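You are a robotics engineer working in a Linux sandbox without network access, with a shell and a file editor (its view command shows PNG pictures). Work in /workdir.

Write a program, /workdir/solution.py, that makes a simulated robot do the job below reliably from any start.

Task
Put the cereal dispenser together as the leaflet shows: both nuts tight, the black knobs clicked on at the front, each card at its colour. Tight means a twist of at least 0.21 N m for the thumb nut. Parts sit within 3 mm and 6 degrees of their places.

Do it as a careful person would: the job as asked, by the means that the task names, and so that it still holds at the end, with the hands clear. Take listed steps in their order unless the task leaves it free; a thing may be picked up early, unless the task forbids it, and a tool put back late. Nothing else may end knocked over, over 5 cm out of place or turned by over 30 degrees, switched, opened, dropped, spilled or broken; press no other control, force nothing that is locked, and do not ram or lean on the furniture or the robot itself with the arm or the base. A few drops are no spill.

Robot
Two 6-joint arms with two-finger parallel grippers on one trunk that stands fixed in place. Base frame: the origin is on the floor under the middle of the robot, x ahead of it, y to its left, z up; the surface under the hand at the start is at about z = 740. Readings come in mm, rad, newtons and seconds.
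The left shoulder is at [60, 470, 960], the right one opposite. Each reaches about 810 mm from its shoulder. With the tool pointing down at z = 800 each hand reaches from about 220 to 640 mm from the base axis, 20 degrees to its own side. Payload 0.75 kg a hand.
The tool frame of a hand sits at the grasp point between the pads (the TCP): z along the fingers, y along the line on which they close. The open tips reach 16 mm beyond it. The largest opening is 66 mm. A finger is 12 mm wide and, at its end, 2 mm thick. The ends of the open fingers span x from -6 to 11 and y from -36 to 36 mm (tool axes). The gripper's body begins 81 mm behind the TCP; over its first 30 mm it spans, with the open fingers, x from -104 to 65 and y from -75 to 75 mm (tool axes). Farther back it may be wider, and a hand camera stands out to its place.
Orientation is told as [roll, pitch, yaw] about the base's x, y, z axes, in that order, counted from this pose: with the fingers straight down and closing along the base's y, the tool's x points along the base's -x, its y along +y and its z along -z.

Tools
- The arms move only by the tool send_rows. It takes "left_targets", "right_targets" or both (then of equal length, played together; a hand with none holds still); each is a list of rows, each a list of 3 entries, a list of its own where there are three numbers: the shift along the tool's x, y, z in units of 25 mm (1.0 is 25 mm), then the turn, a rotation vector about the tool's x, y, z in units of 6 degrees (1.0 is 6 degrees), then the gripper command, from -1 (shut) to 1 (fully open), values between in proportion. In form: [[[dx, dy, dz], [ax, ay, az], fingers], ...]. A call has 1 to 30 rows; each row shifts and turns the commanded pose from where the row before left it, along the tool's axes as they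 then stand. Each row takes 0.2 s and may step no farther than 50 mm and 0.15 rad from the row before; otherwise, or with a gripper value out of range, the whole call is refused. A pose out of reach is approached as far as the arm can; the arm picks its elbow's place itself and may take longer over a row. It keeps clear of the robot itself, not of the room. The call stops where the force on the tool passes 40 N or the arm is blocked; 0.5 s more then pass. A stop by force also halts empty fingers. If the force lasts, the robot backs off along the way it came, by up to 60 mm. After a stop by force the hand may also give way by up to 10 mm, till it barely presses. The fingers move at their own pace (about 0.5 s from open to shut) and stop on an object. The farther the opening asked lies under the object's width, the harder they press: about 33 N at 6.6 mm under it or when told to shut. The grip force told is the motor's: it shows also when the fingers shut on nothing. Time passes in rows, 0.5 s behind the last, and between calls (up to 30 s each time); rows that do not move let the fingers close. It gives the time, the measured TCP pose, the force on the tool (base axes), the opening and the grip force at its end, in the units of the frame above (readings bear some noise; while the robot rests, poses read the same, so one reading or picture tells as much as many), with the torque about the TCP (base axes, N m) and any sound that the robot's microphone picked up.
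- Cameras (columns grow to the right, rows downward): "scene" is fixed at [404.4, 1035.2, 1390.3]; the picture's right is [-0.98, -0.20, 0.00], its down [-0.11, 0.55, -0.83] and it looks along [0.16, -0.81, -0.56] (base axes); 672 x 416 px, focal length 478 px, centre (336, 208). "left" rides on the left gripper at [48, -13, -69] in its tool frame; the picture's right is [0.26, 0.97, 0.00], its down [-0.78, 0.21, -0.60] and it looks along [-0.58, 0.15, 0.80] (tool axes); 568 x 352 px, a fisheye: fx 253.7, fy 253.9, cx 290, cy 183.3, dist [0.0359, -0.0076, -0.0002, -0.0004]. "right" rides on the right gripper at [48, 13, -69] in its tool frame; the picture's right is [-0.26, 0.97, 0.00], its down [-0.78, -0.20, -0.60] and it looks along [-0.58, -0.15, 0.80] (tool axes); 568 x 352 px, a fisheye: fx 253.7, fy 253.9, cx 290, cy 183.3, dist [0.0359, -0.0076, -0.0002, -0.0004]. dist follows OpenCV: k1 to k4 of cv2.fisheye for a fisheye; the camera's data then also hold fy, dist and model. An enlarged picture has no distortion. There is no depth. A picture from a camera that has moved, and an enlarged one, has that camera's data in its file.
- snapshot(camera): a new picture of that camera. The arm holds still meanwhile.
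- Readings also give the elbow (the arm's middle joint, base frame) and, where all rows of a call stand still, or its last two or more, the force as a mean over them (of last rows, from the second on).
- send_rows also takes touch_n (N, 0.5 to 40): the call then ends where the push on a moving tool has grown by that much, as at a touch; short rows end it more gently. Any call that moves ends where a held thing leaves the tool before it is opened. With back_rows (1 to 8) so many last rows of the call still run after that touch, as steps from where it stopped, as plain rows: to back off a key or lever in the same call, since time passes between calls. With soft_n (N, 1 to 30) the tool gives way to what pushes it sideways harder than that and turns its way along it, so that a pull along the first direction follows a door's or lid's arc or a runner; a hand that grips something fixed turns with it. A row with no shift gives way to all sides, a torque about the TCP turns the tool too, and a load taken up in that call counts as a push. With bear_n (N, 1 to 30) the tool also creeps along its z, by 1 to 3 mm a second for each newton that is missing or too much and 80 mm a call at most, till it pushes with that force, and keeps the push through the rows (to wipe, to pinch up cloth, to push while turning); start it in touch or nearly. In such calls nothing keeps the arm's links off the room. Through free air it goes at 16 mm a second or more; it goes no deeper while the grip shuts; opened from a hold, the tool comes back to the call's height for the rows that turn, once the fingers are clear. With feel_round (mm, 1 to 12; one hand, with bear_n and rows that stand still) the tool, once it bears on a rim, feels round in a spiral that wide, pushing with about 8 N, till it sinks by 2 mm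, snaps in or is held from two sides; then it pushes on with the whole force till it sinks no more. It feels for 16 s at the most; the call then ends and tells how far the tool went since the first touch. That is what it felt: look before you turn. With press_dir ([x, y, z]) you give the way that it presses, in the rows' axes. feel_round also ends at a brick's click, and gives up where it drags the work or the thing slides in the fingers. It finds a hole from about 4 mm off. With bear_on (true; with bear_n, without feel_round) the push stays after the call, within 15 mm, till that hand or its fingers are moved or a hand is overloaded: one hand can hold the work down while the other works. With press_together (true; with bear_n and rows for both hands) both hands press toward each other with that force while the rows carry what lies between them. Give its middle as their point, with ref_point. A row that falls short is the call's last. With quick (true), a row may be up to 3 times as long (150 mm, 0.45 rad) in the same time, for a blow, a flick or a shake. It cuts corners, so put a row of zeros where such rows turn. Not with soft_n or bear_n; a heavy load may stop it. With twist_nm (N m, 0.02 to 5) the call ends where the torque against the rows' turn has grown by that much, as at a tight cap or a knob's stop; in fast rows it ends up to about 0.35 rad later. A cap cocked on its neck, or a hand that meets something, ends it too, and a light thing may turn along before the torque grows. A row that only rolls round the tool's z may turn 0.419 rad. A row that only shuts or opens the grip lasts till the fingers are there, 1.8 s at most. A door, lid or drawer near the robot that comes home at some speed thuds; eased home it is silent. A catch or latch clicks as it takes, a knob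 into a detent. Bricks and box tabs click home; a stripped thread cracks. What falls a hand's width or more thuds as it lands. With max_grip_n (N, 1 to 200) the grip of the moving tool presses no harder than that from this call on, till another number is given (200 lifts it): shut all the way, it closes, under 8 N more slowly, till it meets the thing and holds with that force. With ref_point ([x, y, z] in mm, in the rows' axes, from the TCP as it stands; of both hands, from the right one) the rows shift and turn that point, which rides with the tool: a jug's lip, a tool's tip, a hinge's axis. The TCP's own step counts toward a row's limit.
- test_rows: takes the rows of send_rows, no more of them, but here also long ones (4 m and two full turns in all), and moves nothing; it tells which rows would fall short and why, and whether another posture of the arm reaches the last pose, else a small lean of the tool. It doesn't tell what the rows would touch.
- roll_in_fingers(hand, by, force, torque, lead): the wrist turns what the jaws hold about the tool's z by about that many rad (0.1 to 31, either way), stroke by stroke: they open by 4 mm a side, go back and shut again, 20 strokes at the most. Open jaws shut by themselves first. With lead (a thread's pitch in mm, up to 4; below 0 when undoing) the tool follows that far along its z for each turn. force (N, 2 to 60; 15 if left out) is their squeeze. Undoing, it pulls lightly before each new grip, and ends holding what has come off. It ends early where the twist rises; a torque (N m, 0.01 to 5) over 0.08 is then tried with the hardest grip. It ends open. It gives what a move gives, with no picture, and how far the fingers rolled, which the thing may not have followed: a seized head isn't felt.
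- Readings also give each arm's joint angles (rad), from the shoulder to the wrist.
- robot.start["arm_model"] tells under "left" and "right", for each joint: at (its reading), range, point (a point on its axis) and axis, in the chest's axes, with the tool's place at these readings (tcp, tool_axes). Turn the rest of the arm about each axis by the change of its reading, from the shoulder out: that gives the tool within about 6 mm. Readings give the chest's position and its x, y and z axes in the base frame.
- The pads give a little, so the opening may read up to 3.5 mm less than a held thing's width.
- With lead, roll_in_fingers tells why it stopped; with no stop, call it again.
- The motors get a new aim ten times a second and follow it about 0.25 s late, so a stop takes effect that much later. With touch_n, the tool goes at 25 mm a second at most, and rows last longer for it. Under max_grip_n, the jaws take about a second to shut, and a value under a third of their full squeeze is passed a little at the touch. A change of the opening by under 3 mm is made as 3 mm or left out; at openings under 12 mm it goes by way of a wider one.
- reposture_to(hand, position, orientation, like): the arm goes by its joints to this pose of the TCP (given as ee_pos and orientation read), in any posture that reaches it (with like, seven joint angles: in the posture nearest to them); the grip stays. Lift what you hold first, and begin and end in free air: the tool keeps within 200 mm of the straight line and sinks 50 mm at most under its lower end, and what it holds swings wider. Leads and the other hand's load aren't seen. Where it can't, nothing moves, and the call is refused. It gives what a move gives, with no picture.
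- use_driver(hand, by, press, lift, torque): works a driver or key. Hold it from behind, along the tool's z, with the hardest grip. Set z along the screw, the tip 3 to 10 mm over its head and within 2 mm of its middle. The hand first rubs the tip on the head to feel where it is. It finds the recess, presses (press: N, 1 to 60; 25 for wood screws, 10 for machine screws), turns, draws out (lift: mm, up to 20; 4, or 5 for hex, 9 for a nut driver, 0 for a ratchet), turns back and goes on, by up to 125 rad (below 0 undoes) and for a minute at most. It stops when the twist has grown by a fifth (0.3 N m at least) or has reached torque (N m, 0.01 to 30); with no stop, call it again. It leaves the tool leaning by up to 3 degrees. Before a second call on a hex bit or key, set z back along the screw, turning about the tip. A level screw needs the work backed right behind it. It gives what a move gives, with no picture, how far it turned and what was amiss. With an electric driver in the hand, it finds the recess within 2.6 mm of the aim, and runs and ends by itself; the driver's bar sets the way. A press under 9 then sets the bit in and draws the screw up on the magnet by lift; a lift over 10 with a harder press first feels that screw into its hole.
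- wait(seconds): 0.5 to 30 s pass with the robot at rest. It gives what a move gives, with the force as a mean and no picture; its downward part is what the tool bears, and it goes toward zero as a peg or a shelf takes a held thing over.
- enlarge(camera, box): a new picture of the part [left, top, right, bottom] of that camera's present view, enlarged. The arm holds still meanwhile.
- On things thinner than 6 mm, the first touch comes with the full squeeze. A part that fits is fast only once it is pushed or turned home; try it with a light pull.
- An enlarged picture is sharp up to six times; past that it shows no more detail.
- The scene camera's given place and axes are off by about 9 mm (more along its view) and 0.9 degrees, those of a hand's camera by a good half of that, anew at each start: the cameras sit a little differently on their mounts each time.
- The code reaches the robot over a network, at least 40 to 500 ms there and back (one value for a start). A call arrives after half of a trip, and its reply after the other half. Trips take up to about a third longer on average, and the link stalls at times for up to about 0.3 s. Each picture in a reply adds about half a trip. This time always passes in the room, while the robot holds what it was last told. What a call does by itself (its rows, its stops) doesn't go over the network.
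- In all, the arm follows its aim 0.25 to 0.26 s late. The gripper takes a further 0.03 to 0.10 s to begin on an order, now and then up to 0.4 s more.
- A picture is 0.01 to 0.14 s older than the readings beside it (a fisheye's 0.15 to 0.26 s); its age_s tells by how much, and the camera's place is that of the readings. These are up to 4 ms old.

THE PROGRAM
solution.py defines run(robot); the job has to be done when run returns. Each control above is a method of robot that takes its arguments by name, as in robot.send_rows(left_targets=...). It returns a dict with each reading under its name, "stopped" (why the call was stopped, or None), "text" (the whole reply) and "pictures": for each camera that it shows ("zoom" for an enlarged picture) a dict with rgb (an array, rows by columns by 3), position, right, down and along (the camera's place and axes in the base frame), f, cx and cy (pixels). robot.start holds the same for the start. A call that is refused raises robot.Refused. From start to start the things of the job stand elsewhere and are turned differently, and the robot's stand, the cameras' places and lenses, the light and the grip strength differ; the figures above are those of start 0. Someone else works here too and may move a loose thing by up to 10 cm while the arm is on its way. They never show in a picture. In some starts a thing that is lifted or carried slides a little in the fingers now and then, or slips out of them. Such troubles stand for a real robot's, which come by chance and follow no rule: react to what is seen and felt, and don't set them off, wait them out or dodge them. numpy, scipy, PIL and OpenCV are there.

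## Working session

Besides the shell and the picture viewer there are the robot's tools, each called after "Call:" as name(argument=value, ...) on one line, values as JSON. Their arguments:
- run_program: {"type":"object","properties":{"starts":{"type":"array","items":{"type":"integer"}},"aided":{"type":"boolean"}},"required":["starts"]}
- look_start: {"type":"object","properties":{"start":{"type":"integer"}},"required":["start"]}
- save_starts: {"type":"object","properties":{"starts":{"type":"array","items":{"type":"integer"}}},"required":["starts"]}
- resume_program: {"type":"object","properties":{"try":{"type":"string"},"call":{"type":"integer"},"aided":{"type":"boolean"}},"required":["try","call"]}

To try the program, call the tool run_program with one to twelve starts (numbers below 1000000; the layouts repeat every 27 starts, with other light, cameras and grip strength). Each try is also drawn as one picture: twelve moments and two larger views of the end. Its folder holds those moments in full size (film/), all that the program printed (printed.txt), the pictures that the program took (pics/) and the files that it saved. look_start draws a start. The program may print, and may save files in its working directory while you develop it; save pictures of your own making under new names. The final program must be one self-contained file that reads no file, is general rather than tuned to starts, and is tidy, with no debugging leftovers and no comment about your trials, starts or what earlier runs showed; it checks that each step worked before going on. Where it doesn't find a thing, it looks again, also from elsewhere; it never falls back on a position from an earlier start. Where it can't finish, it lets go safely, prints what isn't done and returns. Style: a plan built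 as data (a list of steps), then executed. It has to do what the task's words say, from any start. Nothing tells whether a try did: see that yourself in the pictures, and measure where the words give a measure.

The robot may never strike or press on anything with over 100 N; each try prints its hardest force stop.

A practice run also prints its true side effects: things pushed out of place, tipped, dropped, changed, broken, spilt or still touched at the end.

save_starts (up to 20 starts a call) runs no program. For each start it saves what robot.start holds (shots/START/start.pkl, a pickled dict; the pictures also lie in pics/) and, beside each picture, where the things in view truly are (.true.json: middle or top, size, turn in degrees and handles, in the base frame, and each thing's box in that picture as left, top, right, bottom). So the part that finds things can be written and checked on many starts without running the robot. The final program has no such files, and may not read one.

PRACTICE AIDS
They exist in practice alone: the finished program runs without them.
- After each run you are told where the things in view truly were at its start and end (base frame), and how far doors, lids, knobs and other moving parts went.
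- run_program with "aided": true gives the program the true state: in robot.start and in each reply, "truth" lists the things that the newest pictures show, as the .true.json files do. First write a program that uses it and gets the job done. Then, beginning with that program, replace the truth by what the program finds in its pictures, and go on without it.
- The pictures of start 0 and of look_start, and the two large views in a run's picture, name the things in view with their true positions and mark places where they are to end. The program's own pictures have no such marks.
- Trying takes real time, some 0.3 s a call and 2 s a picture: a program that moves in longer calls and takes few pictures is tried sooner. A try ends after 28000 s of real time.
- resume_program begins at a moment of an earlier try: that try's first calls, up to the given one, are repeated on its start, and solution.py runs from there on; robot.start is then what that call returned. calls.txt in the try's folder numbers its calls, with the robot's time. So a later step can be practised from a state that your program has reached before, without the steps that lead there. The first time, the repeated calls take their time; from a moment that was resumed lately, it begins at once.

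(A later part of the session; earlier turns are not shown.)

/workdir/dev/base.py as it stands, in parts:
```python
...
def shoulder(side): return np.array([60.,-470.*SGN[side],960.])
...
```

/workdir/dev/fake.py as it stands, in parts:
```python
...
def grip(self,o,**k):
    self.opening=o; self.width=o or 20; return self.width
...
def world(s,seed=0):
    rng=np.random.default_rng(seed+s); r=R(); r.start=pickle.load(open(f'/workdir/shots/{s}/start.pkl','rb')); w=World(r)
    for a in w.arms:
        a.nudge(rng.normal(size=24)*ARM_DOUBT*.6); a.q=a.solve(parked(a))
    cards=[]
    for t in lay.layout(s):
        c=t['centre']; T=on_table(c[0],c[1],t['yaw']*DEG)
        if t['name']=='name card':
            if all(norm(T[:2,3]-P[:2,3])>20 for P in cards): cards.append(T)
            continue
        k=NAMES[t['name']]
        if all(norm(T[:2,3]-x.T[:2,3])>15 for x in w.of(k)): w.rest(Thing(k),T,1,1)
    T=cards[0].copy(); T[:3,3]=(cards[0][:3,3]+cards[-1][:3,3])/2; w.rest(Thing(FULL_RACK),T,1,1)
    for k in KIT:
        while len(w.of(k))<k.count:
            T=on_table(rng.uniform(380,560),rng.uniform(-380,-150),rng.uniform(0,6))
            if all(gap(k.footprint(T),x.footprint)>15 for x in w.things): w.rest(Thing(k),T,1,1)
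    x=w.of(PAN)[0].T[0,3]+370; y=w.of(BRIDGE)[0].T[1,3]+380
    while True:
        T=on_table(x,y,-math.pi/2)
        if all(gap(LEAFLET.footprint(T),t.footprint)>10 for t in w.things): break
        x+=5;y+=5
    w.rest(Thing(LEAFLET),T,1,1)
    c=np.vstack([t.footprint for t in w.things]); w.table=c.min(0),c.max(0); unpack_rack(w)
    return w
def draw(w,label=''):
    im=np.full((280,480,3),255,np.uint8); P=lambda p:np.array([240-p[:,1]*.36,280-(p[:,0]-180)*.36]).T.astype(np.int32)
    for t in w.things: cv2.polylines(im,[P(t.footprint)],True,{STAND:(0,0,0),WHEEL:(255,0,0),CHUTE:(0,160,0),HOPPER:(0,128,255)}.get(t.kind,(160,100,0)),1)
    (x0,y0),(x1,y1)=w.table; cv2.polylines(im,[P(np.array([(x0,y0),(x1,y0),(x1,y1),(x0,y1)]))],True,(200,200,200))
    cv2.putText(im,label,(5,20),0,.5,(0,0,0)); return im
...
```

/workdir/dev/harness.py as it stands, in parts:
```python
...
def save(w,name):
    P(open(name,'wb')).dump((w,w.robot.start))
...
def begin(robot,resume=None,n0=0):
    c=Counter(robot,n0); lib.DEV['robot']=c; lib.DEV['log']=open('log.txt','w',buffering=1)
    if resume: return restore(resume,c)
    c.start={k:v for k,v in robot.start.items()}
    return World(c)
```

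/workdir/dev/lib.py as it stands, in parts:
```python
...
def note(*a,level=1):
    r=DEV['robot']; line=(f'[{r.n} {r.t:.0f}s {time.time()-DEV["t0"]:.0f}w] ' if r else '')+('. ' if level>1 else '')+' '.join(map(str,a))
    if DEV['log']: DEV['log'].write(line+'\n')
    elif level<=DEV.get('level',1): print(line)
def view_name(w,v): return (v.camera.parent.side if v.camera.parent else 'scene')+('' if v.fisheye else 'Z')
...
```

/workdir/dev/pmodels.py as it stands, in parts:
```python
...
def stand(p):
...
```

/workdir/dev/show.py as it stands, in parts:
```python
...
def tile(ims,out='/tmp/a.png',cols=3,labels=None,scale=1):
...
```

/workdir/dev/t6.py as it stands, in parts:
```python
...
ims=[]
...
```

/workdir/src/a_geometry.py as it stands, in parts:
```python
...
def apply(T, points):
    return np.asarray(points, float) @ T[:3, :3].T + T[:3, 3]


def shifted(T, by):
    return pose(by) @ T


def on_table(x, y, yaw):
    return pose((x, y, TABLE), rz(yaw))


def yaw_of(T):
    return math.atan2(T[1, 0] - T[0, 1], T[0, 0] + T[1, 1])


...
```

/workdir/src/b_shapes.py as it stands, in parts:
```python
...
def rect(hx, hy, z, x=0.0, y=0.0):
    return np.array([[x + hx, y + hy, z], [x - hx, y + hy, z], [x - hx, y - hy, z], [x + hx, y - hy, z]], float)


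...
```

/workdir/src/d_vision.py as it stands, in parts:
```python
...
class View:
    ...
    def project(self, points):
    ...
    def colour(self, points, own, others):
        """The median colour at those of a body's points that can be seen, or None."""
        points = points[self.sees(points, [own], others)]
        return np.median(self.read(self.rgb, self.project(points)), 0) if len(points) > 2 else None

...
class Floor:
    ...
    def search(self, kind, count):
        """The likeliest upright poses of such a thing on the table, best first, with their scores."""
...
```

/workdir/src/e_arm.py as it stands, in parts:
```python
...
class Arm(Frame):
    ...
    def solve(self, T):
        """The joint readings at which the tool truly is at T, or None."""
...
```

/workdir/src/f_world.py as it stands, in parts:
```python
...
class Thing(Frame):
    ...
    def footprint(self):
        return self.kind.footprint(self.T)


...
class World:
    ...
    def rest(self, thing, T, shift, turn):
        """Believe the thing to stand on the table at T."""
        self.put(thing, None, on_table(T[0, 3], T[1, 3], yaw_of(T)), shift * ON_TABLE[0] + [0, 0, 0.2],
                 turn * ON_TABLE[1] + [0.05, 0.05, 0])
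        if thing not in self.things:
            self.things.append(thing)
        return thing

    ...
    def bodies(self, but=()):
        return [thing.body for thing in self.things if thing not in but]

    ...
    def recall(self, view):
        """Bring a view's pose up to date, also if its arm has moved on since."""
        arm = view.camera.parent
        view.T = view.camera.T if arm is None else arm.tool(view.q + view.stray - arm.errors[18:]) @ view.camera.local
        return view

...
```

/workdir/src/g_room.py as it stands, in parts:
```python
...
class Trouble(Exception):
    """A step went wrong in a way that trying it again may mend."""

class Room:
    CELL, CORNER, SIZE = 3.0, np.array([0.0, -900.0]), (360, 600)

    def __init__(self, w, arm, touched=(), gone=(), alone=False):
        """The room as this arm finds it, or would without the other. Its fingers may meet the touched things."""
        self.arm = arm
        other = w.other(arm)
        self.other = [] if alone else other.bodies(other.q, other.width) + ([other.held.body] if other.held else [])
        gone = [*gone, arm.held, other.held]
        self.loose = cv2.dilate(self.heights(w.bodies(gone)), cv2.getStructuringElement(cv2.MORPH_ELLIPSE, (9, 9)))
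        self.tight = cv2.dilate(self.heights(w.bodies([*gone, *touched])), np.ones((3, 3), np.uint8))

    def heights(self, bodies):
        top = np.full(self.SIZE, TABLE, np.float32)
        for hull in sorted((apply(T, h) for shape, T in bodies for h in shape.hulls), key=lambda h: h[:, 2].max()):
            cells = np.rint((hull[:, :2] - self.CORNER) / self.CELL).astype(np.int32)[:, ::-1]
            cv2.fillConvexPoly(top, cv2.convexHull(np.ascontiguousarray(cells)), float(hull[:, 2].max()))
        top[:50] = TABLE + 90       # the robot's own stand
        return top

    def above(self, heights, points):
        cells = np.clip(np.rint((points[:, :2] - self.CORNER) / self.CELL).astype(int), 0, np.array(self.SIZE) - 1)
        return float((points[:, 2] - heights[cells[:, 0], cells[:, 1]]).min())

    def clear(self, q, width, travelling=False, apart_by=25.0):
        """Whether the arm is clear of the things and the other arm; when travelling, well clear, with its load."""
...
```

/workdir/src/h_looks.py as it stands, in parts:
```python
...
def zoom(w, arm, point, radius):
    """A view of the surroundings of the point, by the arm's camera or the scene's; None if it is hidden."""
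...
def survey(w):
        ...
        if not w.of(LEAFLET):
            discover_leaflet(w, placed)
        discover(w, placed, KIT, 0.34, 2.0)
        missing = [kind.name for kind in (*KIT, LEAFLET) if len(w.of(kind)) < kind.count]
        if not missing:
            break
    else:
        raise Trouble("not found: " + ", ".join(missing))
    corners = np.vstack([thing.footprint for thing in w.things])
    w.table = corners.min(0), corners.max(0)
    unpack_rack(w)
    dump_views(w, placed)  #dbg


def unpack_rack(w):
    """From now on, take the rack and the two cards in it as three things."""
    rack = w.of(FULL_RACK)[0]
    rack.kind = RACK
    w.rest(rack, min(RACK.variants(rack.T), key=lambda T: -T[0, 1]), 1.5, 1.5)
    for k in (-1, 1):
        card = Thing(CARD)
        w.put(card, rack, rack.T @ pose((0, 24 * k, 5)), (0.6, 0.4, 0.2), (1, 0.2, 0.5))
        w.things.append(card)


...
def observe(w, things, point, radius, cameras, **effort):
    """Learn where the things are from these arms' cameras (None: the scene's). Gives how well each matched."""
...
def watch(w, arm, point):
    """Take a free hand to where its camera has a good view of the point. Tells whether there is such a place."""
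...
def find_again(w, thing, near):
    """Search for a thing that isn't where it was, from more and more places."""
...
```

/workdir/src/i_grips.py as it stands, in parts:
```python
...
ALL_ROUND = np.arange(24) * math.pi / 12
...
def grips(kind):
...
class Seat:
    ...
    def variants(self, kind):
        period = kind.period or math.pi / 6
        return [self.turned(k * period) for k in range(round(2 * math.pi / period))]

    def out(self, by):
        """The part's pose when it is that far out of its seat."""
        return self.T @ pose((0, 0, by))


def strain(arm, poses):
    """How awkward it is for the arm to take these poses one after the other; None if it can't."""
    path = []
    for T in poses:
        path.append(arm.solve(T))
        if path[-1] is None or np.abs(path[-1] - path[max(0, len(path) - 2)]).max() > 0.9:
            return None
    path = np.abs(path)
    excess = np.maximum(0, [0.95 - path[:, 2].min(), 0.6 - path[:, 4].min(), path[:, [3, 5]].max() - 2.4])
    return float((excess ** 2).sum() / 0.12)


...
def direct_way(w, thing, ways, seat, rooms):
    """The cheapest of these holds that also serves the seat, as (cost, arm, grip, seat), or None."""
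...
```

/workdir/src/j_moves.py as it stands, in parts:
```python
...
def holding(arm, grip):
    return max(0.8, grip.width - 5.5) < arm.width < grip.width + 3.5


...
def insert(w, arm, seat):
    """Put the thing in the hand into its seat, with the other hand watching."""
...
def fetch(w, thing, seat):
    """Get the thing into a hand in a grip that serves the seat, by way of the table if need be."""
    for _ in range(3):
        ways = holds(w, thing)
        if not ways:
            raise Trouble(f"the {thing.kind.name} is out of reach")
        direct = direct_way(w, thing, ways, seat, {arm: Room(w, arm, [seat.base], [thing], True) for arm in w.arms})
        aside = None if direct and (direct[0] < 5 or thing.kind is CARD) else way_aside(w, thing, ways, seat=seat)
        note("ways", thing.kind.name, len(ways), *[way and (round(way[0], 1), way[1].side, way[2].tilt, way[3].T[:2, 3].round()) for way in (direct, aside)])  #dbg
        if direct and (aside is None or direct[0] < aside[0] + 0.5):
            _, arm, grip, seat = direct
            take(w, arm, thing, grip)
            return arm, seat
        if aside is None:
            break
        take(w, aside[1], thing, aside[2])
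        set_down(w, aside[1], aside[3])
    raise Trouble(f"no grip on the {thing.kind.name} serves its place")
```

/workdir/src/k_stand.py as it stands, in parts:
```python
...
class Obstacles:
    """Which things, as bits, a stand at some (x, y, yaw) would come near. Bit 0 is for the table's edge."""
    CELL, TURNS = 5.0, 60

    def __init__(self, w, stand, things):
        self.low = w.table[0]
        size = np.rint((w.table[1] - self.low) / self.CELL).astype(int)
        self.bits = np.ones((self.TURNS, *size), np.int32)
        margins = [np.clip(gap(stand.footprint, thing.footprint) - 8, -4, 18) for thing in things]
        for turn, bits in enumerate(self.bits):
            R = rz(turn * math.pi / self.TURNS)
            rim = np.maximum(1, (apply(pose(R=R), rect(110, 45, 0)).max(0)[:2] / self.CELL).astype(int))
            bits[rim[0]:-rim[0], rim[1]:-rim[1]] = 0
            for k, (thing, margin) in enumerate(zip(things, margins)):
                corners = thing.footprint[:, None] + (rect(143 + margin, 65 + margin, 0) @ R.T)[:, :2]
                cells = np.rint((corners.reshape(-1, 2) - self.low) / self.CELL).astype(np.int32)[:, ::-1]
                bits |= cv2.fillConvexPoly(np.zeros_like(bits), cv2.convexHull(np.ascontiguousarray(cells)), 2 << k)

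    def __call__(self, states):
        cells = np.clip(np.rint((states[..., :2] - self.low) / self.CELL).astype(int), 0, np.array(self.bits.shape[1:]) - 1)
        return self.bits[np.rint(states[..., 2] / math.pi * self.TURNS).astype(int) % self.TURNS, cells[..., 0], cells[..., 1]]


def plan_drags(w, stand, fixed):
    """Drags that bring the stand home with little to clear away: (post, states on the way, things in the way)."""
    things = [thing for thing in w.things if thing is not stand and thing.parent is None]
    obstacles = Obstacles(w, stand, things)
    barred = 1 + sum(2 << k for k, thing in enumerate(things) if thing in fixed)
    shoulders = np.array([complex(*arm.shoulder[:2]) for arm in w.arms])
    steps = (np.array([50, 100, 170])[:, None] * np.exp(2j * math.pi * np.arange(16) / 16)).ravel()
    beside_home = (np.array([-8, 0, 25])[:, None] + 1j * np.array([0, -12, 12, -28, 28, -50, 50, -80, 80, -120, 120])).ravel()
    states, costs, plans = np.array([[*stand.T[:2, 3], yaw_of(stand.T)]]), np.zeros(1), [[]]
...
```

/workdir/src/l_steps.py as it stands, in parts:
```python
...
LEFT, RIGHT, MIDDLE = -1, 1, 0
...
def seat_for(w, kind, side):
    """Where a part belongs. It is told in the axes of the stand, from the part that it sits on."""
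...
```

```bash
cd /workdir/dev; time python fake.py
```

```text
Traceback (most recent call last):
  File "/workdir/dev/fake.py", line 56, in <module>
    fit_part(w,kind,side)
    ~~~~~~~~^^^^^^^^^^^^^
  File "/workdir/src/l_steps.py", line 41, in fit_part
    insert(w, *fetch(w, thing, seat_for(w, kind, side)))
               ~~~~~^^^^^^^^^^^^^^^^^^^^^^^^^^^^^^^^^^^
  File "/workdir/src/j_moves.py", line 157, in fetch
    ways = holds(w, thing)
  File "/workdir/src/i_grips.py", line 116, in holds
    if cost is not None and room.clear(arm.solve(T @ grip.before), grip.opening):
                            ~~~~~~~~~~^^^^^^^^^^^^^^^^^^^^^^^^^^^^^^^^^^^^^^^^^^
  File "/workdir/src/g_room.py", line 36, in clear
    jaws, palm, _, _, forearm = self.arm.bodies(q, width)
                                ~~~~~~~~~~~~~~~^^^^^^^^^^
  File "/workdir/src/e_arm.py", line 149, in bodies
    q = q + self.zeros
        ~~^~~~~~~~~~~~
TypeError: unsupported operand type(s) for +: 'NoneType' and 'float'

real	0m5.805s
user	0m5.594s
sys	0m0.167s
```

View /tmp/a.png

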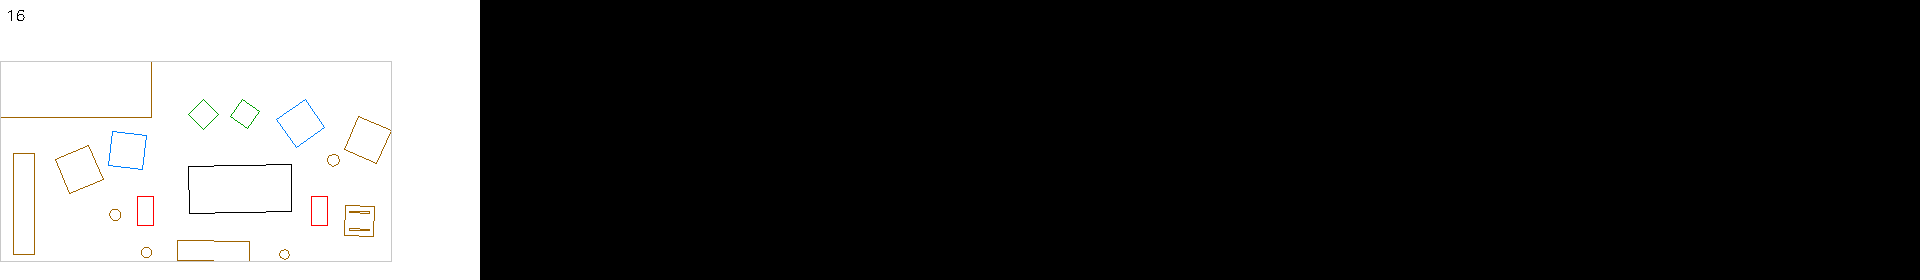

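```bash
cd /workdir; python - <<'E'
p='src/h_looks.py'; s=open(p).read()
s=s.replace("""    corners = np.vstack([thing.footprint for thing in w.things])
    w.table = corners.min(0), corners.max(0)
""","""    w.table = surely_table(w)
""")
s=s.replace('''def unpack_rack(w):''','''def surely_table(w):
    """The corners of the rectangle round all things, square to the leaflet and so to the table."""
    R = w.of(LEAFLET)[0].T[:2, :2]
    corners = np.vstack([thing.footprint for thing in w.things]) @ R
    low, high = corners.min(0), corners.max(0)
    return rect(*(high - low) / 2, 0, *(high + low) / 2)[:, :2] @ R.T


def unpack_rack(w):''')
open(p,'w').write(s)

p='src/g_room.py'; s=open(p).read()
s=s.replace('''class Room:
    CELL, CORNER, SIZE = 3.0, np.array([0.0, -900.0]), (360, 600)

''','''class Grid:
    """Square cells over all of the table."""
    CORNER, EXTENT = np.array([0.0, -900.0]), np.array([1080.0, 1800.0])

    def __init__(self, cell):
        self.cell, self.size = cell, np.rint(self.EXTENT / cell).astype(int)

    def cells(self, points):
        return np.clip(np.rint((points[..., :2] - self.CORNER) / self.cell).astype(np.int32), 0, self.size - 1)

    def read(self, image, points):
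        cells = self.cells(points)
        return image[..., cells[..., 0], cells[..., 1]]

    def paint(self, image, points, value):
        """Fill the points' convex hull."""
        return cv2.fillConvexPoly(image, cv2.convexHull(self.cells(points)[:, ::-1].astype(np.int32)), value)


class Room:
    GRID = Grid(3.0)

''')
s=s.replace("""        top = np.full(self.SIZE, TABLE, np.float32)""","""        top = np.full(self.GRID.size, TABLE, np.float32)""")
s=s.replace("""            cells = np.rint((hull[:, :2] - self.CORNER) / self.CELL).astype(np.int32)[:, ::-1]
            cv2.fillConvexPoly(top, cv2.convexHull(np.ascontiguousarray(cells)), float(hull[:, 2].max()))
""","""            self.GRID.paint(top, hull, float(hull[:, 2].max()))
""")
s=s.replace("""        cells = np.clip(np.rint((points[:, :2] - self.CORNER) / self.CELL).astype(int), 0, np.array(self.SIZE) - 1)
        return float((points[:, 2] - heights[cells[:, 0], cells[:, 1]]).min())
""","""        return float((points[:, 2] - self.GRID.read(heights, points)).min())
""")
open(p,'w').write(s)

p='src/i_grips.py'; s=open(p).read()
i=s.index("def strain(")
s=s[:i]+'''def strain(arm, poses, room=None, opening=WIDE):
    """How awkward it is for the arm to take these poses in turn; None if it can't, or has no room at the first."""
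    path = []
    for T in poses:
        path.append(arm.solve(T))
        if path[-1] is None or np.abs(path[-1] - path[max(0, len(path) - 2)]).max() > 0.9:
            return None
    if room and not room.clear(path[0], opening):
        return None
    path = np.abs(path)
    excess = np.maximum(0, [0.95 - path[:, 2].min(), 0.6 - path[:, 4].min(), path[:, [3, 5]].max() - 2.4])
    return float((excess ** 2).sum() / 0.12 + 0.3 * path[0, 5])


def taking(arm, T, grip, room=None):
    """The strain of taking a thing that stands at T."""
    heights = 0, -5, grip.lift / 2, grip.lift + 8
    return strain(arm, (shifted(T @ grip.before, up * UP) for up in heights), room, grip.opening)


def putting(arm, seat, grip, room=None):
    """The strain of putting a thing into its seat, and of drawing the hand away."""
    lift = max(seat.depth + 22, grip.lift)
    return strain(arm, (seat.out(by) @ grip.pose for by in (0, -6, lift / 2, lift + 8)), room, grip.opening)


def cheapest(ways):
    return sorted(ways, key=lambda way: way[0])


def holds(w, thing):
    """The ways of taking the thing where it is, as (cost, arm, grip), cheapest first."""
    if thing.parent in w.arms:
        return [(0.0, thing.parent, thing.grip)]
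    rooms = {arm: Room(w, arm, touched=[thing, thing.seat and thing.seat.base], alone=True) for arm in w.arms}
    return cheapest((grip.cost + cost, arm, grip) for arm in w.arms for grip in grips(thing.kind)
                    if (cost := taking(arm, thing.T, grip, rooms[arm])) is not None)


def seating_ways(w, thing, ways, seat):
    """Those of these holds that also serve the seat, as (cost, arm, grip, seat), cheapest first."""
    rooms = {arm: Room(w, arm, [seat.base], [thing], True) for arm in w.arms}
    ways = [way for way in ways if thing.kind is not NUT or not way[2].tilt]
    return cheapest((cost + more, arm, grip, variant) for variant in seat.variants(thing.kind) for cost, arm, grip in ways
                    if (more := putting(arm, variant, grip, rooms[arm])) is not None)


def free_places(w, thing, keep_out):
    """Poses on the table, clear of the other things and of these polygons, with how roomy they are."""
    grid = Grid(4.0)
    table, free = grid.paint(np.zeros(grid.size, np.uint8), w.table, 1), np.ones(grid.size, np.uint8)
    for polygon in [t.footprint for t in w.things if t is not thing and t.parent not in w.arms] + list(keep_out):
        grid.paint(free, polygon, 0)
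    clearance = cv2.distanceTransform(free, cv2.DIST_L2, 3) * grid.cell * table
    corners = thing.kind.footprint(np.eye(4))
    rim = np.vstack([np.linspace(a, b, 12) for a, b in zip(corners, np.roll(corners, 1, 0))])
    centres = np.mgrid[240:700:16, -680:680:16].reshape(2, -1).T
    places = []
    for yaw in ALL_ROUND:
        room = grid.read(clearance, centres[:, None] + np.vstack([rim, rim / 2]) @ rz(yaw)[:2, :2].T).min(1)
        places += [(float(r), *centre, yaw) for centre, r in zip(centres[room >= 14], room[room >= 14])]
    return np.reshape(places, (-1, 4))


def way_aside(w, thing, ways, keep_out=(), seat=None):
    """A hold and a free place on the table from which the thing is easy to take, as (cost, arm, grip, seat).

    With a seat, the thing has to be easy to take there in a grip that serves the seat."""
    rooms = {arm: Room(w, arm, gone=[thing], alone=True) for arm in w.arms}
    onward = seat and seating_ways(w, thing, [(g.cost, arm, g) for arm in w.arms for g in grips(thing.kind) if g.cost < 2], seat)
    places = free_places(w, thing, keep_out)
    reach = np.min([norm(places[:, 1:3] - arm.shoulder[:2], axis=1) for arm in w.arms], 0)
    costs = (norm(places[:, 1:3] - thing.T[:2, 3], axis=1) / 300 + np.maximum(0, 50 - places[:, 0]) / 15
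             + np.maximum(0, np.abs(reach - 420) - 110) / 40)
    found = []
    for k in np.argsort(costs + 1.5 * np.random.default_rng(0).random(len(costs)))[:1500]:
        spot = Seat(None, on_table(*places[k, 1:]))
        there = next(((cost + more, arm, grip) for cost, arm, grip in ways[:30]
                      if (more := putting(arm, spot, grip, rooms[arm])) is not None), None)
        if there:
            again = next((cost + more for cost, arm, grip, _ in onward[:40]
                          if (more := taking(arm, spot.T, grip, rooms[arm])) is not None), None) if seat else 0
            if again is not None:
                found.append((costs[k] + there[0] + again, *there[1:], spot))
        if len(found) >= 40:
            break
    return cheapest(found)[0] if found else None
'''
open(p,'w').write(s)

p='src/j_moves.py'; s=open(p).read()
s=s.replace("""direct = direct_way(w, thing, ways, seat, {arm: Room(w, arm, [seat.base], [thing], True) for arm in w.arms})""","""direct = next(iter(seating_ways(w, thing, ways[:120], seat)), None)""")
open(p,'w').write(s)

p='src/k_stand.py'; s=open(p).read()
i=s.index('    CELL, TURNS = 5.0, 60'); j=s.index('def plan_drags')
s=s[:i]+'''    GRID, TURNS = Grid(5.0), 60

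    def __init__(self, w, stand, things):
        blank = np.zeros(self.GRID.size, np.int32)
        self.bits = np.array([self.GRID.paint(blank + 1, w.table, 0)] * self.TURNS)
        margins = [np.clip(gap(stand.footprint, thing.footprint) - 8, -4, 18) for thing in things]
        edges = [np.array(side) for side in zip(w.table, np.roll(w.table, 1, 0))]
        nearby = [(edge, -30, 1) for edge in edges] + [(t.footprint, m, 2 << k) for k, (t, m) in enumerate(zip(things, margins))]
        for turn, bits in enumerate(self.bits):
            for polygon, margin, bit in nearby:
                corners = rect(143 + margin, 65 + margin, 0) @ rz(turn * math.pi / self.TURNS).T
                bits |= self.GRID.paint(blank.copy(), (polygon[:, None] + corners[:, :2]).reshape(-1, 2), bit)

    def __call__(self, states):
        cells = self.GRID.cells(states)
        return self.bits[np.rint(states[..., 2] / math.pi * self.TURNS).astype(int) % self.TURNS, cells[..., 0], cells[..., 1]]


'''+s[j:]
open(p,'w').write(s)

p='dev/fake.py'; s=open(p).read()
s=s.replace("c=np.vstack([t.footprint for t in w.things]); w.table=c.min(0),c.max(0);","w.table=surely_table(w);")
s=s.replace("(x0,y0),(x1,y1)=w.table; cv2.polylines(im,[P(np.array([(x0,y0),(x1,y0),(x1,y1),(x0,y1)]))],True,(200,200,200))","cv2.polylines(im,[P(w.table)],True,(200,200,200))")
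s=s.replace("y=w.of(BRIDGE)[0].T[1,3]+380","y=w.of(BRIDGE)[0].T[1,3]+340").replace("x+=5;y+=5","x+=5")
open(p,'w').write(s)
E
cat >> dev/t6.py <<'E'
    w.of=lambda k:[t for t in w.things if t.kind is k]
    L=Thing(LEAFLET); L.local=out[0][3]; things.append(L); tb=surely_table(w)
    if v:
        im=v[0].rgb.copy(); cv2.polylines(im,[v[0].project(np.c_[tb,[TABLE]*4]).astype(np.int32)],True,(255,0,0),2); ims[-1]=cv2.resize(im,(672,416),interpolation=cv2.INTER_AREA)
tile(ims,'/tmp/b.png',3,None,.9)
E
cd dev; python t6.py >/dev/null; time python fake.py
```

```text
0 the pan is out of reach | drags 3 aside ['bridge', 'pan', 'hopper', 'chute', 'wheel'] | staged [] max 0 4 s cpu 154 s
1 ok | drags 2 aside ['bridge', 'pan', 'wheel'] | staged [] max 3.2 4 s cpu 442 s
2 ok | drags 2 aside ['bridge', 'hopper', 'wheel', 'knob'] | staged [] max 4.2 5 s cpu 439 s
3 ok | drags 5 aside ['bridge', 'pan', 'hopper', 'wheel'] | staged [] max 1.6 7 s cpu 497 s
4 ok | drags 4 aside ['bridge', 'hopper', 'chute', 'wheel', 'knob'] | staged [] max 1.9 7 s cpu 516 s
5 ok | drags 3 aside ['bridge', 'hopper', 'wheel', 'knob'] | staged [] max 1.3 6 s cpu 470 s
6 ok | drags 4 aside ['bridge', 'wheel', 'knob'] | staged [] max 2.2 6 s cpu 467 s
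7 ok | drags 2 aside ['bridge', 'hopper', 'chute', 'wheel'] | staged [] max 1.8 5 s cpu 450 s
8 no way was found to bring the stand within reach | drags 0 aside ['bridge!', 'wheel', 'bridge!'] | staged [] max 0 1 s cpu 15 s
9 ok | drags 4 aside ['bridge', 'pan', 'nut', 'hopper'] | staged [] max 2.4 6 s cpu 477 s
10 ok | drags 2 aside ['bridge', 'hopper', 'chute', 'wheel', 'knob', 'lid'] | staged [] max 3.0 7 s cpu 504 s
11 ok | drags 3 aside ['bridge', 'chute', 'wheel', 'knob'] | staged [] max 1.8 6 s cpu 476 s
12 ok | drags 2 aside ['bridge'] | staged [] max 4.9 4 s cpu 404 s
13 ok | drags 3 aside ['bridge', 'pan', 'wheel'] | staged [] max 2.1 5 s cpu 460 s
14 the chute is out of reach | drags 3 aside ['bridge', 'pan', 'wheel'] | staged ['pan'] max 1.8 3 s cpu 272 s
15 ok | drags 4 aside ['bridge', 'pan', 'wheel', 'chute', 'knob', 'hopper', 'nut'] | staged ['pan', 'nut', 'wheel'] max 1.9 11 s cpu 601 s
16 ok | drags 2 aside ['bridge', 'wheel'] | staged [] max 7.6 4 s cpu 403 s
17 no grip on the hopper serves its place | drags 3 aside ['bridge', 'wheel'] | staged [] max 1.8 6 s cpu 361 s
18 ok | drags 4 aside ['bridge', 'hopper', 'chute', 'wheel'] | staged [] max 1.7 6 s cpu 478 s
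19 ok | drags 3 aside ['bridge', 'hopper', 'wheel'] | staged [] max 1.8 6 s cpu 439 s
20 no way was found to bring the stand within reach | drags 0 aside ['bridge!', 'wheel', 'bridge!'] | staged [] max 0 1 s cpu 18 s
21 ok | drags 3 aside ['bridge', 'hopper', 'chute', 'wheel', 'knob'] | staged [] max 1.8 6 s cpu 504 s
22 ok | drags 3 aside ['bridge', 'pan', 'hopper', 'wheel'] | staged [] max 1.6 6 s cpu 472 s
23 the bridge is out of reach | drags 3 aside ['bridge', 'chute', 'wheel'] | staged [] max 1.3 3 s cpu 170 s
24 ok | drags 2 aside ['bridge', 'knob', 'pan', 'wheel'] | staged [] max 1.7 5 s cpu 458 s
25 ok | drags 2 aside ['bridge'] | staged [] max 1.8 4 s cpu 398 s
26 ok | drags 6 aside ['bridge', 'pan', 'chute', 'wheel'] | staged [] max 1.7 7 s cpu 529 s
real	2m21.691s
user	2m20.689s
sys	0m0.305s
```

View /tmp/b.png

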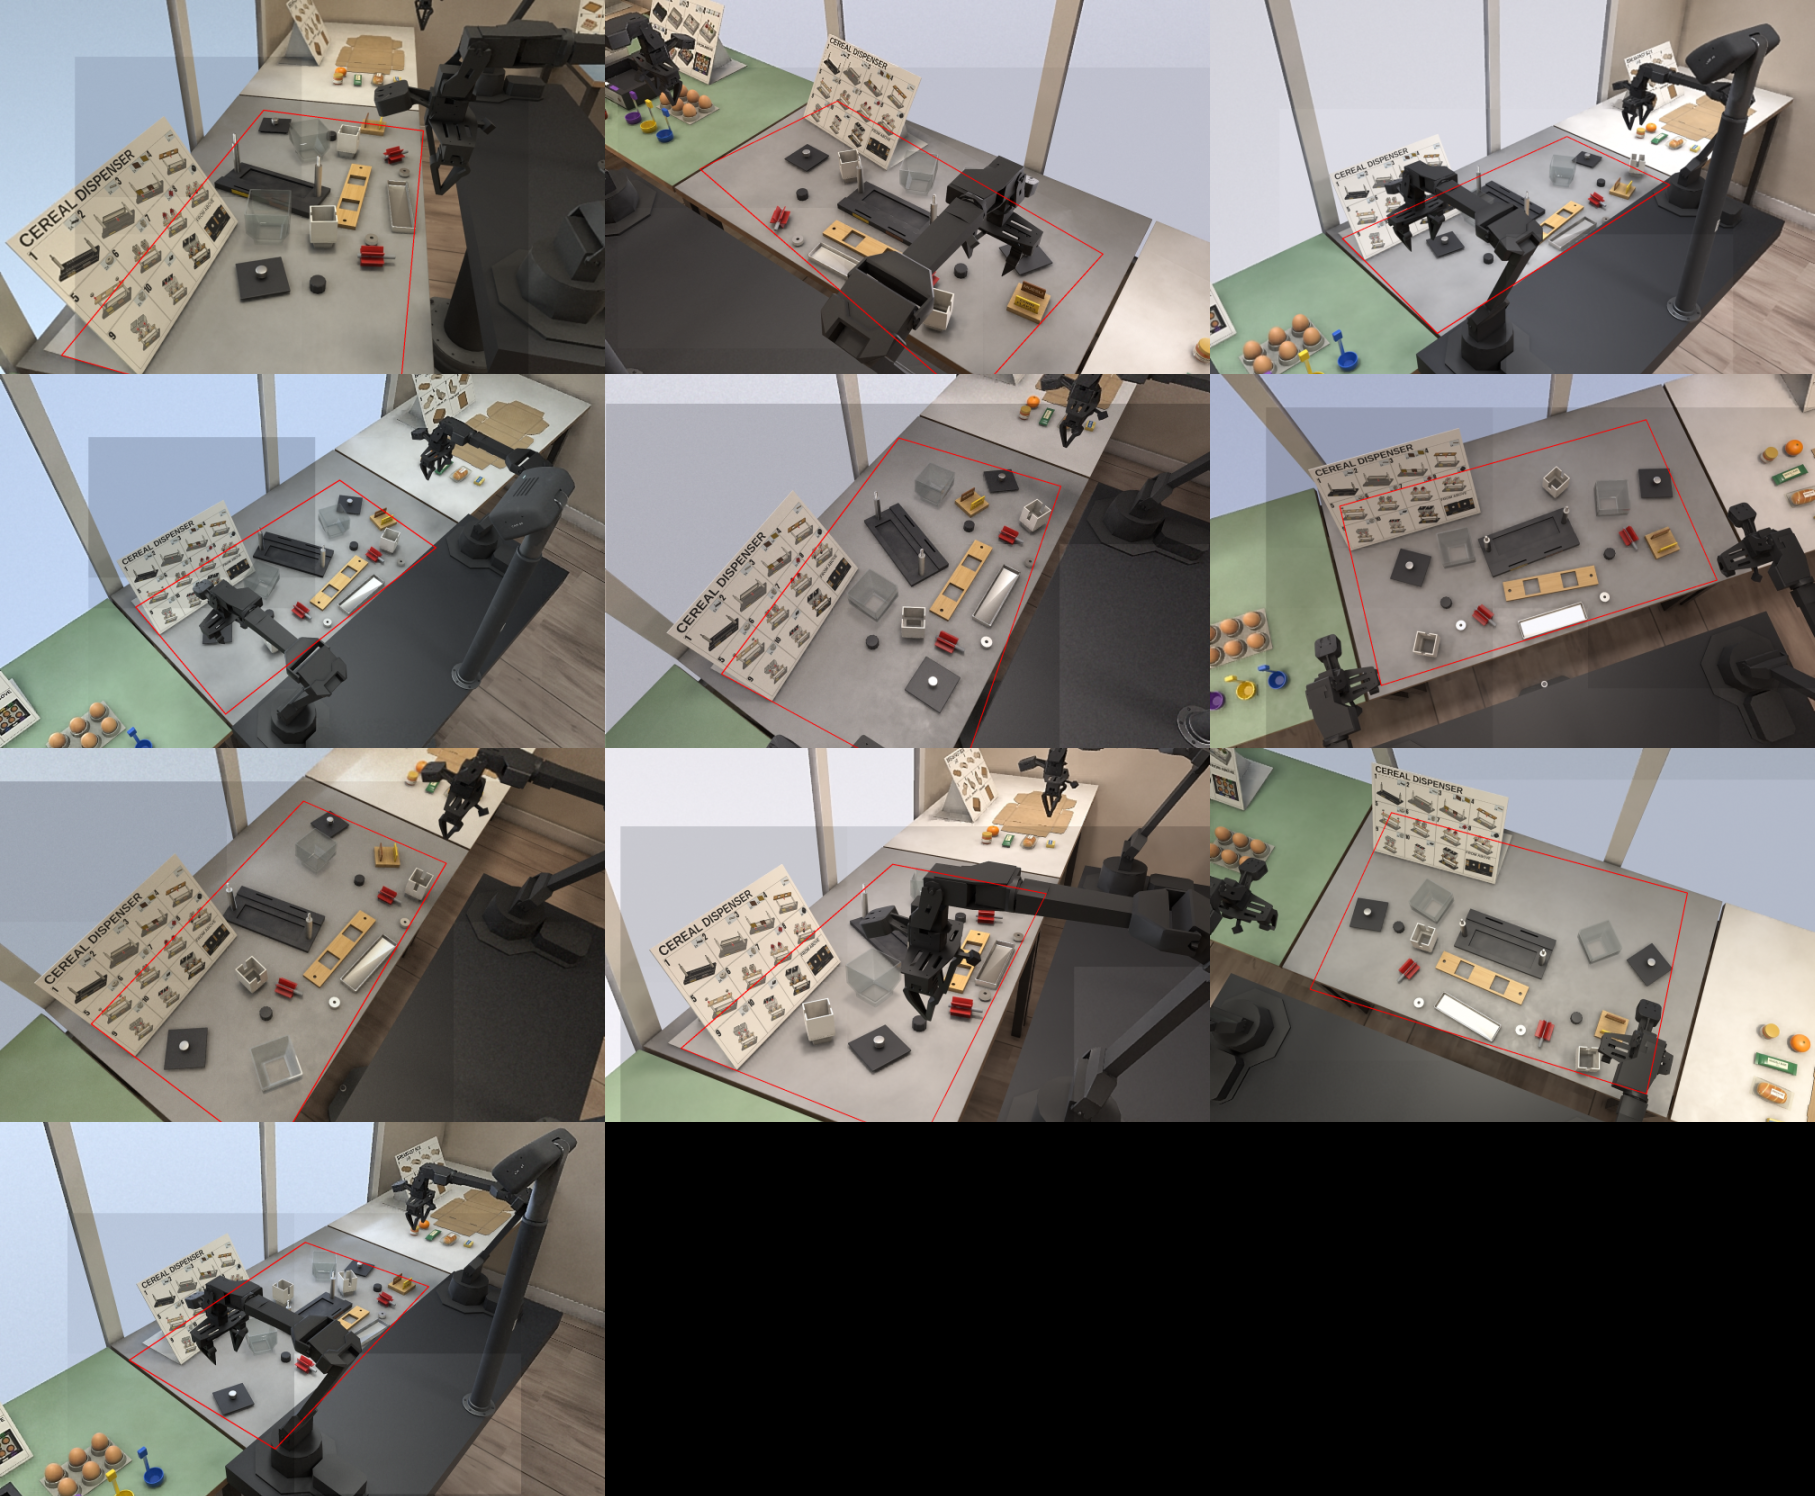

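```bash
cd /workdir; cat >> src/l_steps.py <<'E'


def shades(w, things, points):
    """The colours at these points of each thing, on a scale that brightness shifts evenly."""
    middle = np.mean([apply(thing.T, spot).mean(0) for thing, spot in zip(things, points)], 0)
    views = [zoom(w, None, middle, 110)]
    for arm in sorted(w.arms, key=lambda arm: norm(arm.shoulder - middle)):
        if not arm.held and watch(w, arm, middle):
            views = observe(w, list(dict.fromkeys(things)), middle, 100, [arm, None])[1]
            break
    for view in filter(None, views):
        colours = [w.recall(view).colour(apply(thing.T, spot), thing.body, w.bodies([thing])) for thing, spot in zip(things, points)]
        if all(colour is not None for colour in colours):
            note("colours", things[0].kind.name, view_name(w, view), *colours)  #dbg
            return np.log(np.array(colours) + 22)
    raise Trouble(f"the colours on the {things[0].kind.name} were not seen")


def match_cards(w):
    """Learn on which side of the stand each card belongs, from its colour and those of the labels."""
    across = np.linspace(-25, 25, 13)
    face = np.array(list(itertools.product(across, (-2.1, 2.1), (26, 30, 34, 38))))
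    label = np.array(list(itertools.product(across, (-65.3,), (5, 7, 9, 11, 13))))
    cards = shades(w, w.of(CARD), [face, face])
    labels = shades(w, w.of(STAND) * 2, [label + (side * STATION, 0, 0) for side in (LEFT, RIGHT)])
    differences = [pair[0] - pair[1] - 0.7 * (pair[0] - pair[1]).mean() for pair in (cards, labels)]
    note("card differences", *differences)  #dbg
    w.cards = dict(zip((LEFT, RIGHT), w.of(CARD)[::1 if differences[0] @ differences[1] > 0 else -1]))


def fit_card(w, side):
    insert(w, *fetch(w, w.cards[side], seat_for(w, CARD, side)))


def recover(w):
    """Get the hands out of whatever went wrong, and find again what has slipped out of them."""
    for arm in w.arms:
        arm.rest()
        thing = arm.held
        if thing and holding(arm, thing.grip):
            continue
        arm.held = None
        if arm.opening < 1:
            arm.grip(min(WIDE, arm.width + 16))
        if thing:
            near = thing.middle
            w.rest(thing, thing.T, 3, 3)
            find_again(w, thing, near)


@dataclass
class Step:
    name: str
    action: object
    details: tuple = ()


def both(name, action, *details):
    return [Step(f"{word} {name}", action, (*details, side)) for word, side in (("left", LEFT), ("right", RIGHT))]


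PLAN = [
    Step("finding the parts", survey),
    Step("stand within reach", bring_stand),
    Step("crumb pan in its recess", fit_part, (PAN, MIDDLE)),
    Step("telling the cards' colours", match_cards),
    *both("card in its slot", fit_card),
    Step("bridge on the posts", fit_part, (BRIDGE, MIDDLE)),
    *both("chute in the bridge", fit_part, CHUTE),
    *both("wheel in its chute", fit_part, WHEEL),
    *both("hopper on its chute", fit_part, HOPPER),
    *both("lid on its hopper", fit_part, LID),
]


def perform(w, step):
    """Do a step, trying again after trouble. Tells whether it is done."""
    for attempt in range(6):
        try:
            if attempt:
                recover(w)
            step.action(w, *step.details)
            return True
        except (Trouble, w.robot.Refused) as trouble:
            print(f"{step.name}: {trouble}")
            note("TROUBLE", step.name, trouble)  #dbg
    return False
E
cat >> dev/harness.py <<'E'
import re
def brief(w): return ' '.join(f'{t.kind.name[:3]}{np.r_[t.T[:3,3]-[0,0,740],yaw_of(t.T)/DEG].round().astype(int).tolist()}'.replace(' ','') for t in w.things)
def drive(robot,upto=None,frm=None,after=None):
    """frm=(run, index of the last step done)"""
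    start=re.search(r'start(\d+)',os.getcwd()).group(1); first=0
    if frm:
        f=glob.glob(f'/workdir/runs/{frm[0]:03d}_start{start}*/state_{frm[1]}_*.pkl')[0]; first=frm[1]+1
        w=begin(robot,f,int(f.rsplit('_',1)[1][:-4]))
    else: w=begin(robot)
    try:
        for k,step in list(enumerate(lib.PLAN))[first:upto]:
            note('STEP',k,step.name)
            if not perform(w,step): note('FAILED',k,step.name); break
            save(w,f'state_{k}_{w.robot.n}.pkl')
            if k<2: note(brief(w))
        else:
            if after: after(w)
    except Exception: note('ERROR',traceback.format_exc())
    note('END',brief(w))
    return w
E
cat > solution.py <<'E'
import sys
sys.path.insert(0,'/workdir/dev')
from harness import *
def run(robot):
    drive(robot,7)
E
cd dev; python -c "import harness"
```

```text
(no output)
```

Call:
run_program(starts=[43,52,39,60])

```text
start 43: the program ran to its end; ended at 313 s after 169 calls; force stops 0; side effects: none; picture: runs/014_start43/film.png
truly, at the start (base frame, mm): cereal stand middle [485.0, 80.0, 806.0], turned -90.0 degrees; crumb pan middle [261.0, 73.0, 749.0], turned -91.0 degrees; bridge board middle [352.0, 75.0, 746.0], turned -94.0 degrees; cereal chute middle [640.0, 101.0, 782.0], turned -136.0 degrees; paddle wheel middle [371.0, 263.0, 760.0], turned -90.0 degrees; cereal hopper middle [540.0, 312.0, 789.0], turned -97.0 degrees; hopper lid middle [486.0, 446.0, 756.0], turned -67.0 degrees; cereal chute middle [640.0, -13.0, 782.0], turned -125.0 degrees; paddle wheel middle [343.0, -134.0, 760.0], turned -92.0 degrees; cereal hopper middle [615.0, -169.0, 789.0], turned 125.0 degrees; hopper lid middle [569.0, -355.0, 756.0], turned -114.0 degrees; name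 card middle [320.0, -331.0, 766.0], turned -91.0 degrees; name card middle [368.0, -332.0, 766.0], turned -91.0 degrees; thumb nut middle [256.0, 260.0, 747.0], turned -112.0 degrees; wheel knob middle [359.0, 347.0, 751.0], turned 160.0 degrees; thumb nut middle [250.0, -124.0, 747.0], turned -97.0 degrees
truly, at the end (base frame, mm): cereal stand middle [477.0, 67.0, 806.0], turned -95.0 degrees; crumb pan middle [261.0, 73.0, 749.0], turned -91.0 degrees; bridge board middle [346.0, 520.0, 746.0], turned 16.0 degrees; cereal chute middle [640.0, 101.0, 782.0], turned -136.0 degrees; paddle wheel middle [371.0, 263.0, 760.0], turned -90.0 degrees; cereal hopper middle [540.0, 312.0, 789.0], turned -97.0 degrees; hopper lid middle [486.0, 446.0, 756.0], turned -67.0 degrees; cereal chute middle [640.0, -13.0, 782.0], turned -125.0 degrees; paddle wheel middle [464.0, -243.0, 760.0], turned -105.0 degrees; cereal hopper middle [615.0, -169.0, 789.0], turned 125.0 degrees; hopper lid middle [569.0, -355.0, 756.0], turned -114.0 degrees; name card middle [320.0, -331.0, 766.0], turned -91.0 degrees; name card middle [368.0, -332.0, 766.0], turned -91.0 degrees; thumb nut middle [256.0, 260.0, 747.0], turned -112.0 degrees; wheel knob middle [359.0, 347.0, 751.0], turned 160.0 degrees; thumb nut middle [250.0, -124.0, 747.0], turned -97.0 degrees
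stand within reach: the fingers missed the stand
stand within reach: the fingers missed the stand
stand within reach: the fingers missed the stand
stand within reach: the fingers missed the stand
stand within reach: the fingers missed the stand
stand within reach: the fingers missed the stand

start 52: the program ran to its end; ended at 279 s after 219 calls; force stops 0; side effects: cd card0 is still touched; picture: runs/014_start52/film.png
truly, at the start (base frame, mm): cereal stand middle [476.0, -27.0, 806.0], turned -92.0 degrees; crumb pan middle [274.0, -30.0, 749.0], turned -92.0 degrees; bridge board middle [355.0, -7.0, 746.0], turned -89.0 degrees; cereal chute middle [286.0, 343.0, 782.0], turned -27.0 degrees; paddle wheel middle [343.0, 236.0, 760.0], turned -84.0 degrees; cereal hopper middle [545.0, 289.0, 789.0], turned -7.0 degrees; hopper lid middle [514.0, 459.0, 756.0], turned 169.0 degrees; cereal chute middle [356.0, -324.0, 782.0], turned -89.0 degrees; paddle wheel middle [420.0, -225.0, 760.0], turned -105.0 degrees; cereal hopper middle [650.0, -185.0, 789.0], turned 121.0 degrees; hopper lid middle [586.0, -399.0, 756.0], turned -137.0 degrees; name card middle [273.0, -410.0, 766.0], turned -93.0 degrees; name card middle [321.0, -413.0, 766.0], turned -93.0 degrees; thumb nut middle [283.0, 122.0, 747.0], turned -111.0 degrees; wheel knob middle [522.0, 180.0, 751.0], turned -54.0 degrees; thumb nut middle [255.0, -161.0, 747.0], turned -88.0 degrees
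truly, at the end (base frame, mm): cereal stand middle [440.0, -10.0, 806.0], turned -89.0 degrees; crumb pan middle [460.0, -11.0, 756.0], turned -89.0 degrees; bridge board middle [486.0, -327.0, 746.0], turned -135.0 degrees; cereal chute middle [286.0, 343.0, 782.0], turned -27.0 degrees; paddle wheel middle [343.0, 236.0, 760.0], turned -84.0 degrees; cereal hopper middle [545.0, 289.0, 789.0], turned -7.0 degrees; hopper lid middle [514.0, 459.0, 756.0], turned 169.0 degrees; cereal chute middle [356.0, -324.0, 782.0], turned -89.0 degrees; paddle wheel middle [420.0, -225.0, 760.0], turned -105.0 degrees; cereal hopper middle [650.0, -185.0, 789.0], turned 121.0 degrees; hopper lid middle [586.0, -399.0, 756.0], turned -137.0 degrees; name card middle [381.0, 37.0, 1017.0], turned -87.0 degrees; name card middle [319.0, -413.0, 766.0], turned -93.0 degrees; thumb nut middle [283.0, 122.0, 747.0], turned -111.0 degrees; wheel knob middle [522.0, 180.0, 751.0], turned -54.0 degrees; thumb nut middle [255.0, -161.0, 747.0], turned -88.0 degrees
left card in its slot: a pose is out of reach
left card in its slot: a pose is out of reach
left card in its slot: a pose is out of reach
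left card in its slot: a pose is out of reach
left card in its slot: a pose is out of reach
left card in its slot: a pose is out of reach

start 39: the program ran to its end; ended at 765 s after 622 calls; force stops 0; side effects: cd tray is still touched; picture: runs/014_start39/film.png
truly, at the start (base frame, mm): cereal stand middle [478.0, -21.0, 806.0], turned -88.0 degrees; crumb pan middle [281.0, -30.0, 749.0], turned -87.0 degrees; bridge board middle [361.0, -20.0, 746.0], turned -90.0 degrees; cereal chute middle [434.0, 191.0, 782.0], turned -86.0 degrees; paddle wheel middle [301.0, 215.0, 760.0], turned -75.0 degrees; cereal hopper middle [555.0, 230.0, 789.0], turned -115.0 degrees; hopper lid middle [313.0, 354.0, 756.0], turned 156.0 degrees; cereal chute middle [622.0, -3.0, 782.0], turned -59.0 degrees; paddle wheel middle [311.0, -257.0, 760.0], turned -110.0 degrees; cereal hopper middle [664.0, -247.0, 789.0], turned 153.0 degrees; hopper lid middle [628.0, -460.0, 756.0], turned 151.0 degrees; name card middle [344.0, -431.0, 766.0], turned -63.0 degrees; name card middle [387.0, -410.0, 766.0], turned -63.0 degrees; thumb nut middle [276.0, 109.0, 747.0], turned -110.0 degrees; wheel knob middle [440.0, 278.0, 751.0], turned -76.0 degrees; thumb nut middle [267.0, -338.0, 747.0], turned -15.0 degrees
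truly, at the end (base frame, mm): cereal stand middle [446.0, -9.0, 806.0], turned -91.0 degrees; crumb pan middle [467.0, -11.0, 783.0], turned -91.0 degrees; bridge board middle [497.0, 427.0, 746.0], turned -14.0 degrees; cereal chute middle [418.0, 220.0, 782.0], turned -105.0 degrees; paddle wheel middle [301.0, 215.0, 760.0], turned -75.0 degrees; cereal hopper middle [555.0, 230.0, 789.0], turned -115.0 degrees; hopper lid middle [313.0, 354.0, 756.0], turned 156.0 degrees; cereal chute middle [622.0, -3.0, 782.0], turned -59.0 degrees; paddle wheel middle [311.0, -257.0, 760.0], turned -110.0 degrees; cereal hopper middle [664.0, -247.0, 789.0], turned 153.0 degrees; hopper lid middle [628.0, -460.0, 756.0], turned 151.0 degrees; name card middle [344.0, -431.0, 766.0], turned -63.0 degrees; name card middle [387.0, -410.0, 766.0], turned -63.0 degrees; thumb nut middle [276.0, 109.0, 747.0], turned -110.0 degrees; wheel knob middle [440.0, 278.0, 751.0], turned -76.0 degrees; wheel knob middle [492.0, -326.0, 751.0], turned 25.0 degrees
crumb pan in its recess: the pan didn't go into its place
crumb pan in its recess: the pan didn't go into its place
crumb pan in its recess: the pan didn't go into its place
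crumb pan in its recess: a pose is out of reach
crumb pan in its recess: a pose is out of reach
crumb pan in its recess: a pose is out of reach

start 60: the program ran to its end; ended at 257 s after 155 calls; force stops 6, the hardest at 40 N; side effects: cd base is still touched; picture: runs/014_start60/film.png
truly, at the start (base frame, mm): cereal stand middle [594.0, -126.0, 806.0], turned -29.0 degrees; crumb pan middle [280.0, -107.0, 749.0], turned -90.0 degrees; bridge board middle [371.0, -132.0, 746.0], turned -97.0 degrees; cereal chute middle [302.0, 231.0, 782.0], turned -179.0 degrees; paddle wheel middle [347.0, 114.0, 760.0], turned -98.0 degrees; cereal hopper middle [581.0, 89.0, 789.0], turned 108.0 degrees; hopper lid middle [557.0, 269.0, 756.0], turned -110.0 degrees; cereal chute middle [441.0, -330.0, 782.0], turned -105.0 degrees; paddle wheel middle [318.0, -351.0, 760.0], turned -106.0 degrees; cereal hopper middle [609.0, -371.0, 789.0], turned -82.0 degrees; hopper lid middle [566.0, -542.0, 756.0], turned 97.0 degrees; name card middle [312.0, -477.0, 766.0], turned -86.0 degrees; name card middle [360.0, -473.0, 766.0], turned -86.0 degrees; thumb nut middle [253.0, 85.0, 747.0], turned 97.0 degrees; wheel knob middle [458.0, 102.0, 751.0], turned -65.0 degrees; thumb nut middle [288.0, -265.0, 747.0], turned -82.0 degrees
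truly, at the end (base frame, mm): cereal stand middle [536.0, -73.0, 806.0], turned -31.0 degrees; crumb pan middle [280.0, -107.0, 749.0], turned -90.0 degrees; bridge board middle [380.0, 375.0, 746.0], turned -165.0 degrees; cereal chute middle [302.0, 231.0, 782.0], turned -179.0 degrees; paddle wheel middle [347.0, 114.0, 760.0], turned -98.0 degrees; cereal hopper middle [581.0, 89.0, 789.0], turned 108.0 degrees; hopper lid middle [557.0, 269.0, 756.0], turned -110.0 degrees; cereal chute middle [441.0, -330.0, 782.0], turned -105.0 degrees; paddle wheel middle [318.0, -351.0, 760.0], turned -106.0 degrees; cereal hopper middle [609.0, -371.0, 789.0], turned -82.0 degrees; hopper lid middle [566.0, -542.0, 756.0], turned 97.0 degrees; name card middle [360.0, -473.0, 766.0], turned -86.0 degrees; thumb nut middle [253.0, 85.0, 747.0], turned 97.0 degrees; wheel knob middle [458.0, 102.0, 751.0], turned -65.0 degrees; thumb nut middle [288.0, -265.0, 747.0], turned -82.0 degrees; wheel knob middle [517.0, -430.0, 751.0], turned -112.0 degrees
stand within reach: the left arm stopped: stopped in row 27 (left hand): the force on the tool passed its limit at 40 N (the readings are from after the stop) (hand on the other arm); the commanded pose is now the measured one
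stand within reach: the left arm stopped: stopped in row 6 (left hand): the force on the tool passed its limit at 40 N (the readings are from after the stop) (hand on the other arm); the commanded pose is now the measured one
stand within reach: the left arm stopped: stopped in row 6 (left hand): the force on the tool passed its limit at 40 N (the readings are from after the stop) (hand on the other arm); the commanded pose is now the measured one
stand within reach: the left arm stopped: stopped in row 6 (left hand): the force on the tool passed its limit at 40 N (the readings are from after the stop) (hand on the other arm); the commanded pose is now the measured one
stand within reach: the left arm stopped: stopped in row 6 (left hand): the force on the tool passed its limit at 40 N (the readings are from after the stop) (hand on the other arm); the commanded pose is now the measured one
stand within reach: the left arm stopped: stopped in row 6 (left hand): the force on the tool passed its limit at 40 N (the readings are from after the stop) (hand on the other arm); the commanded pose is now the measured one
```

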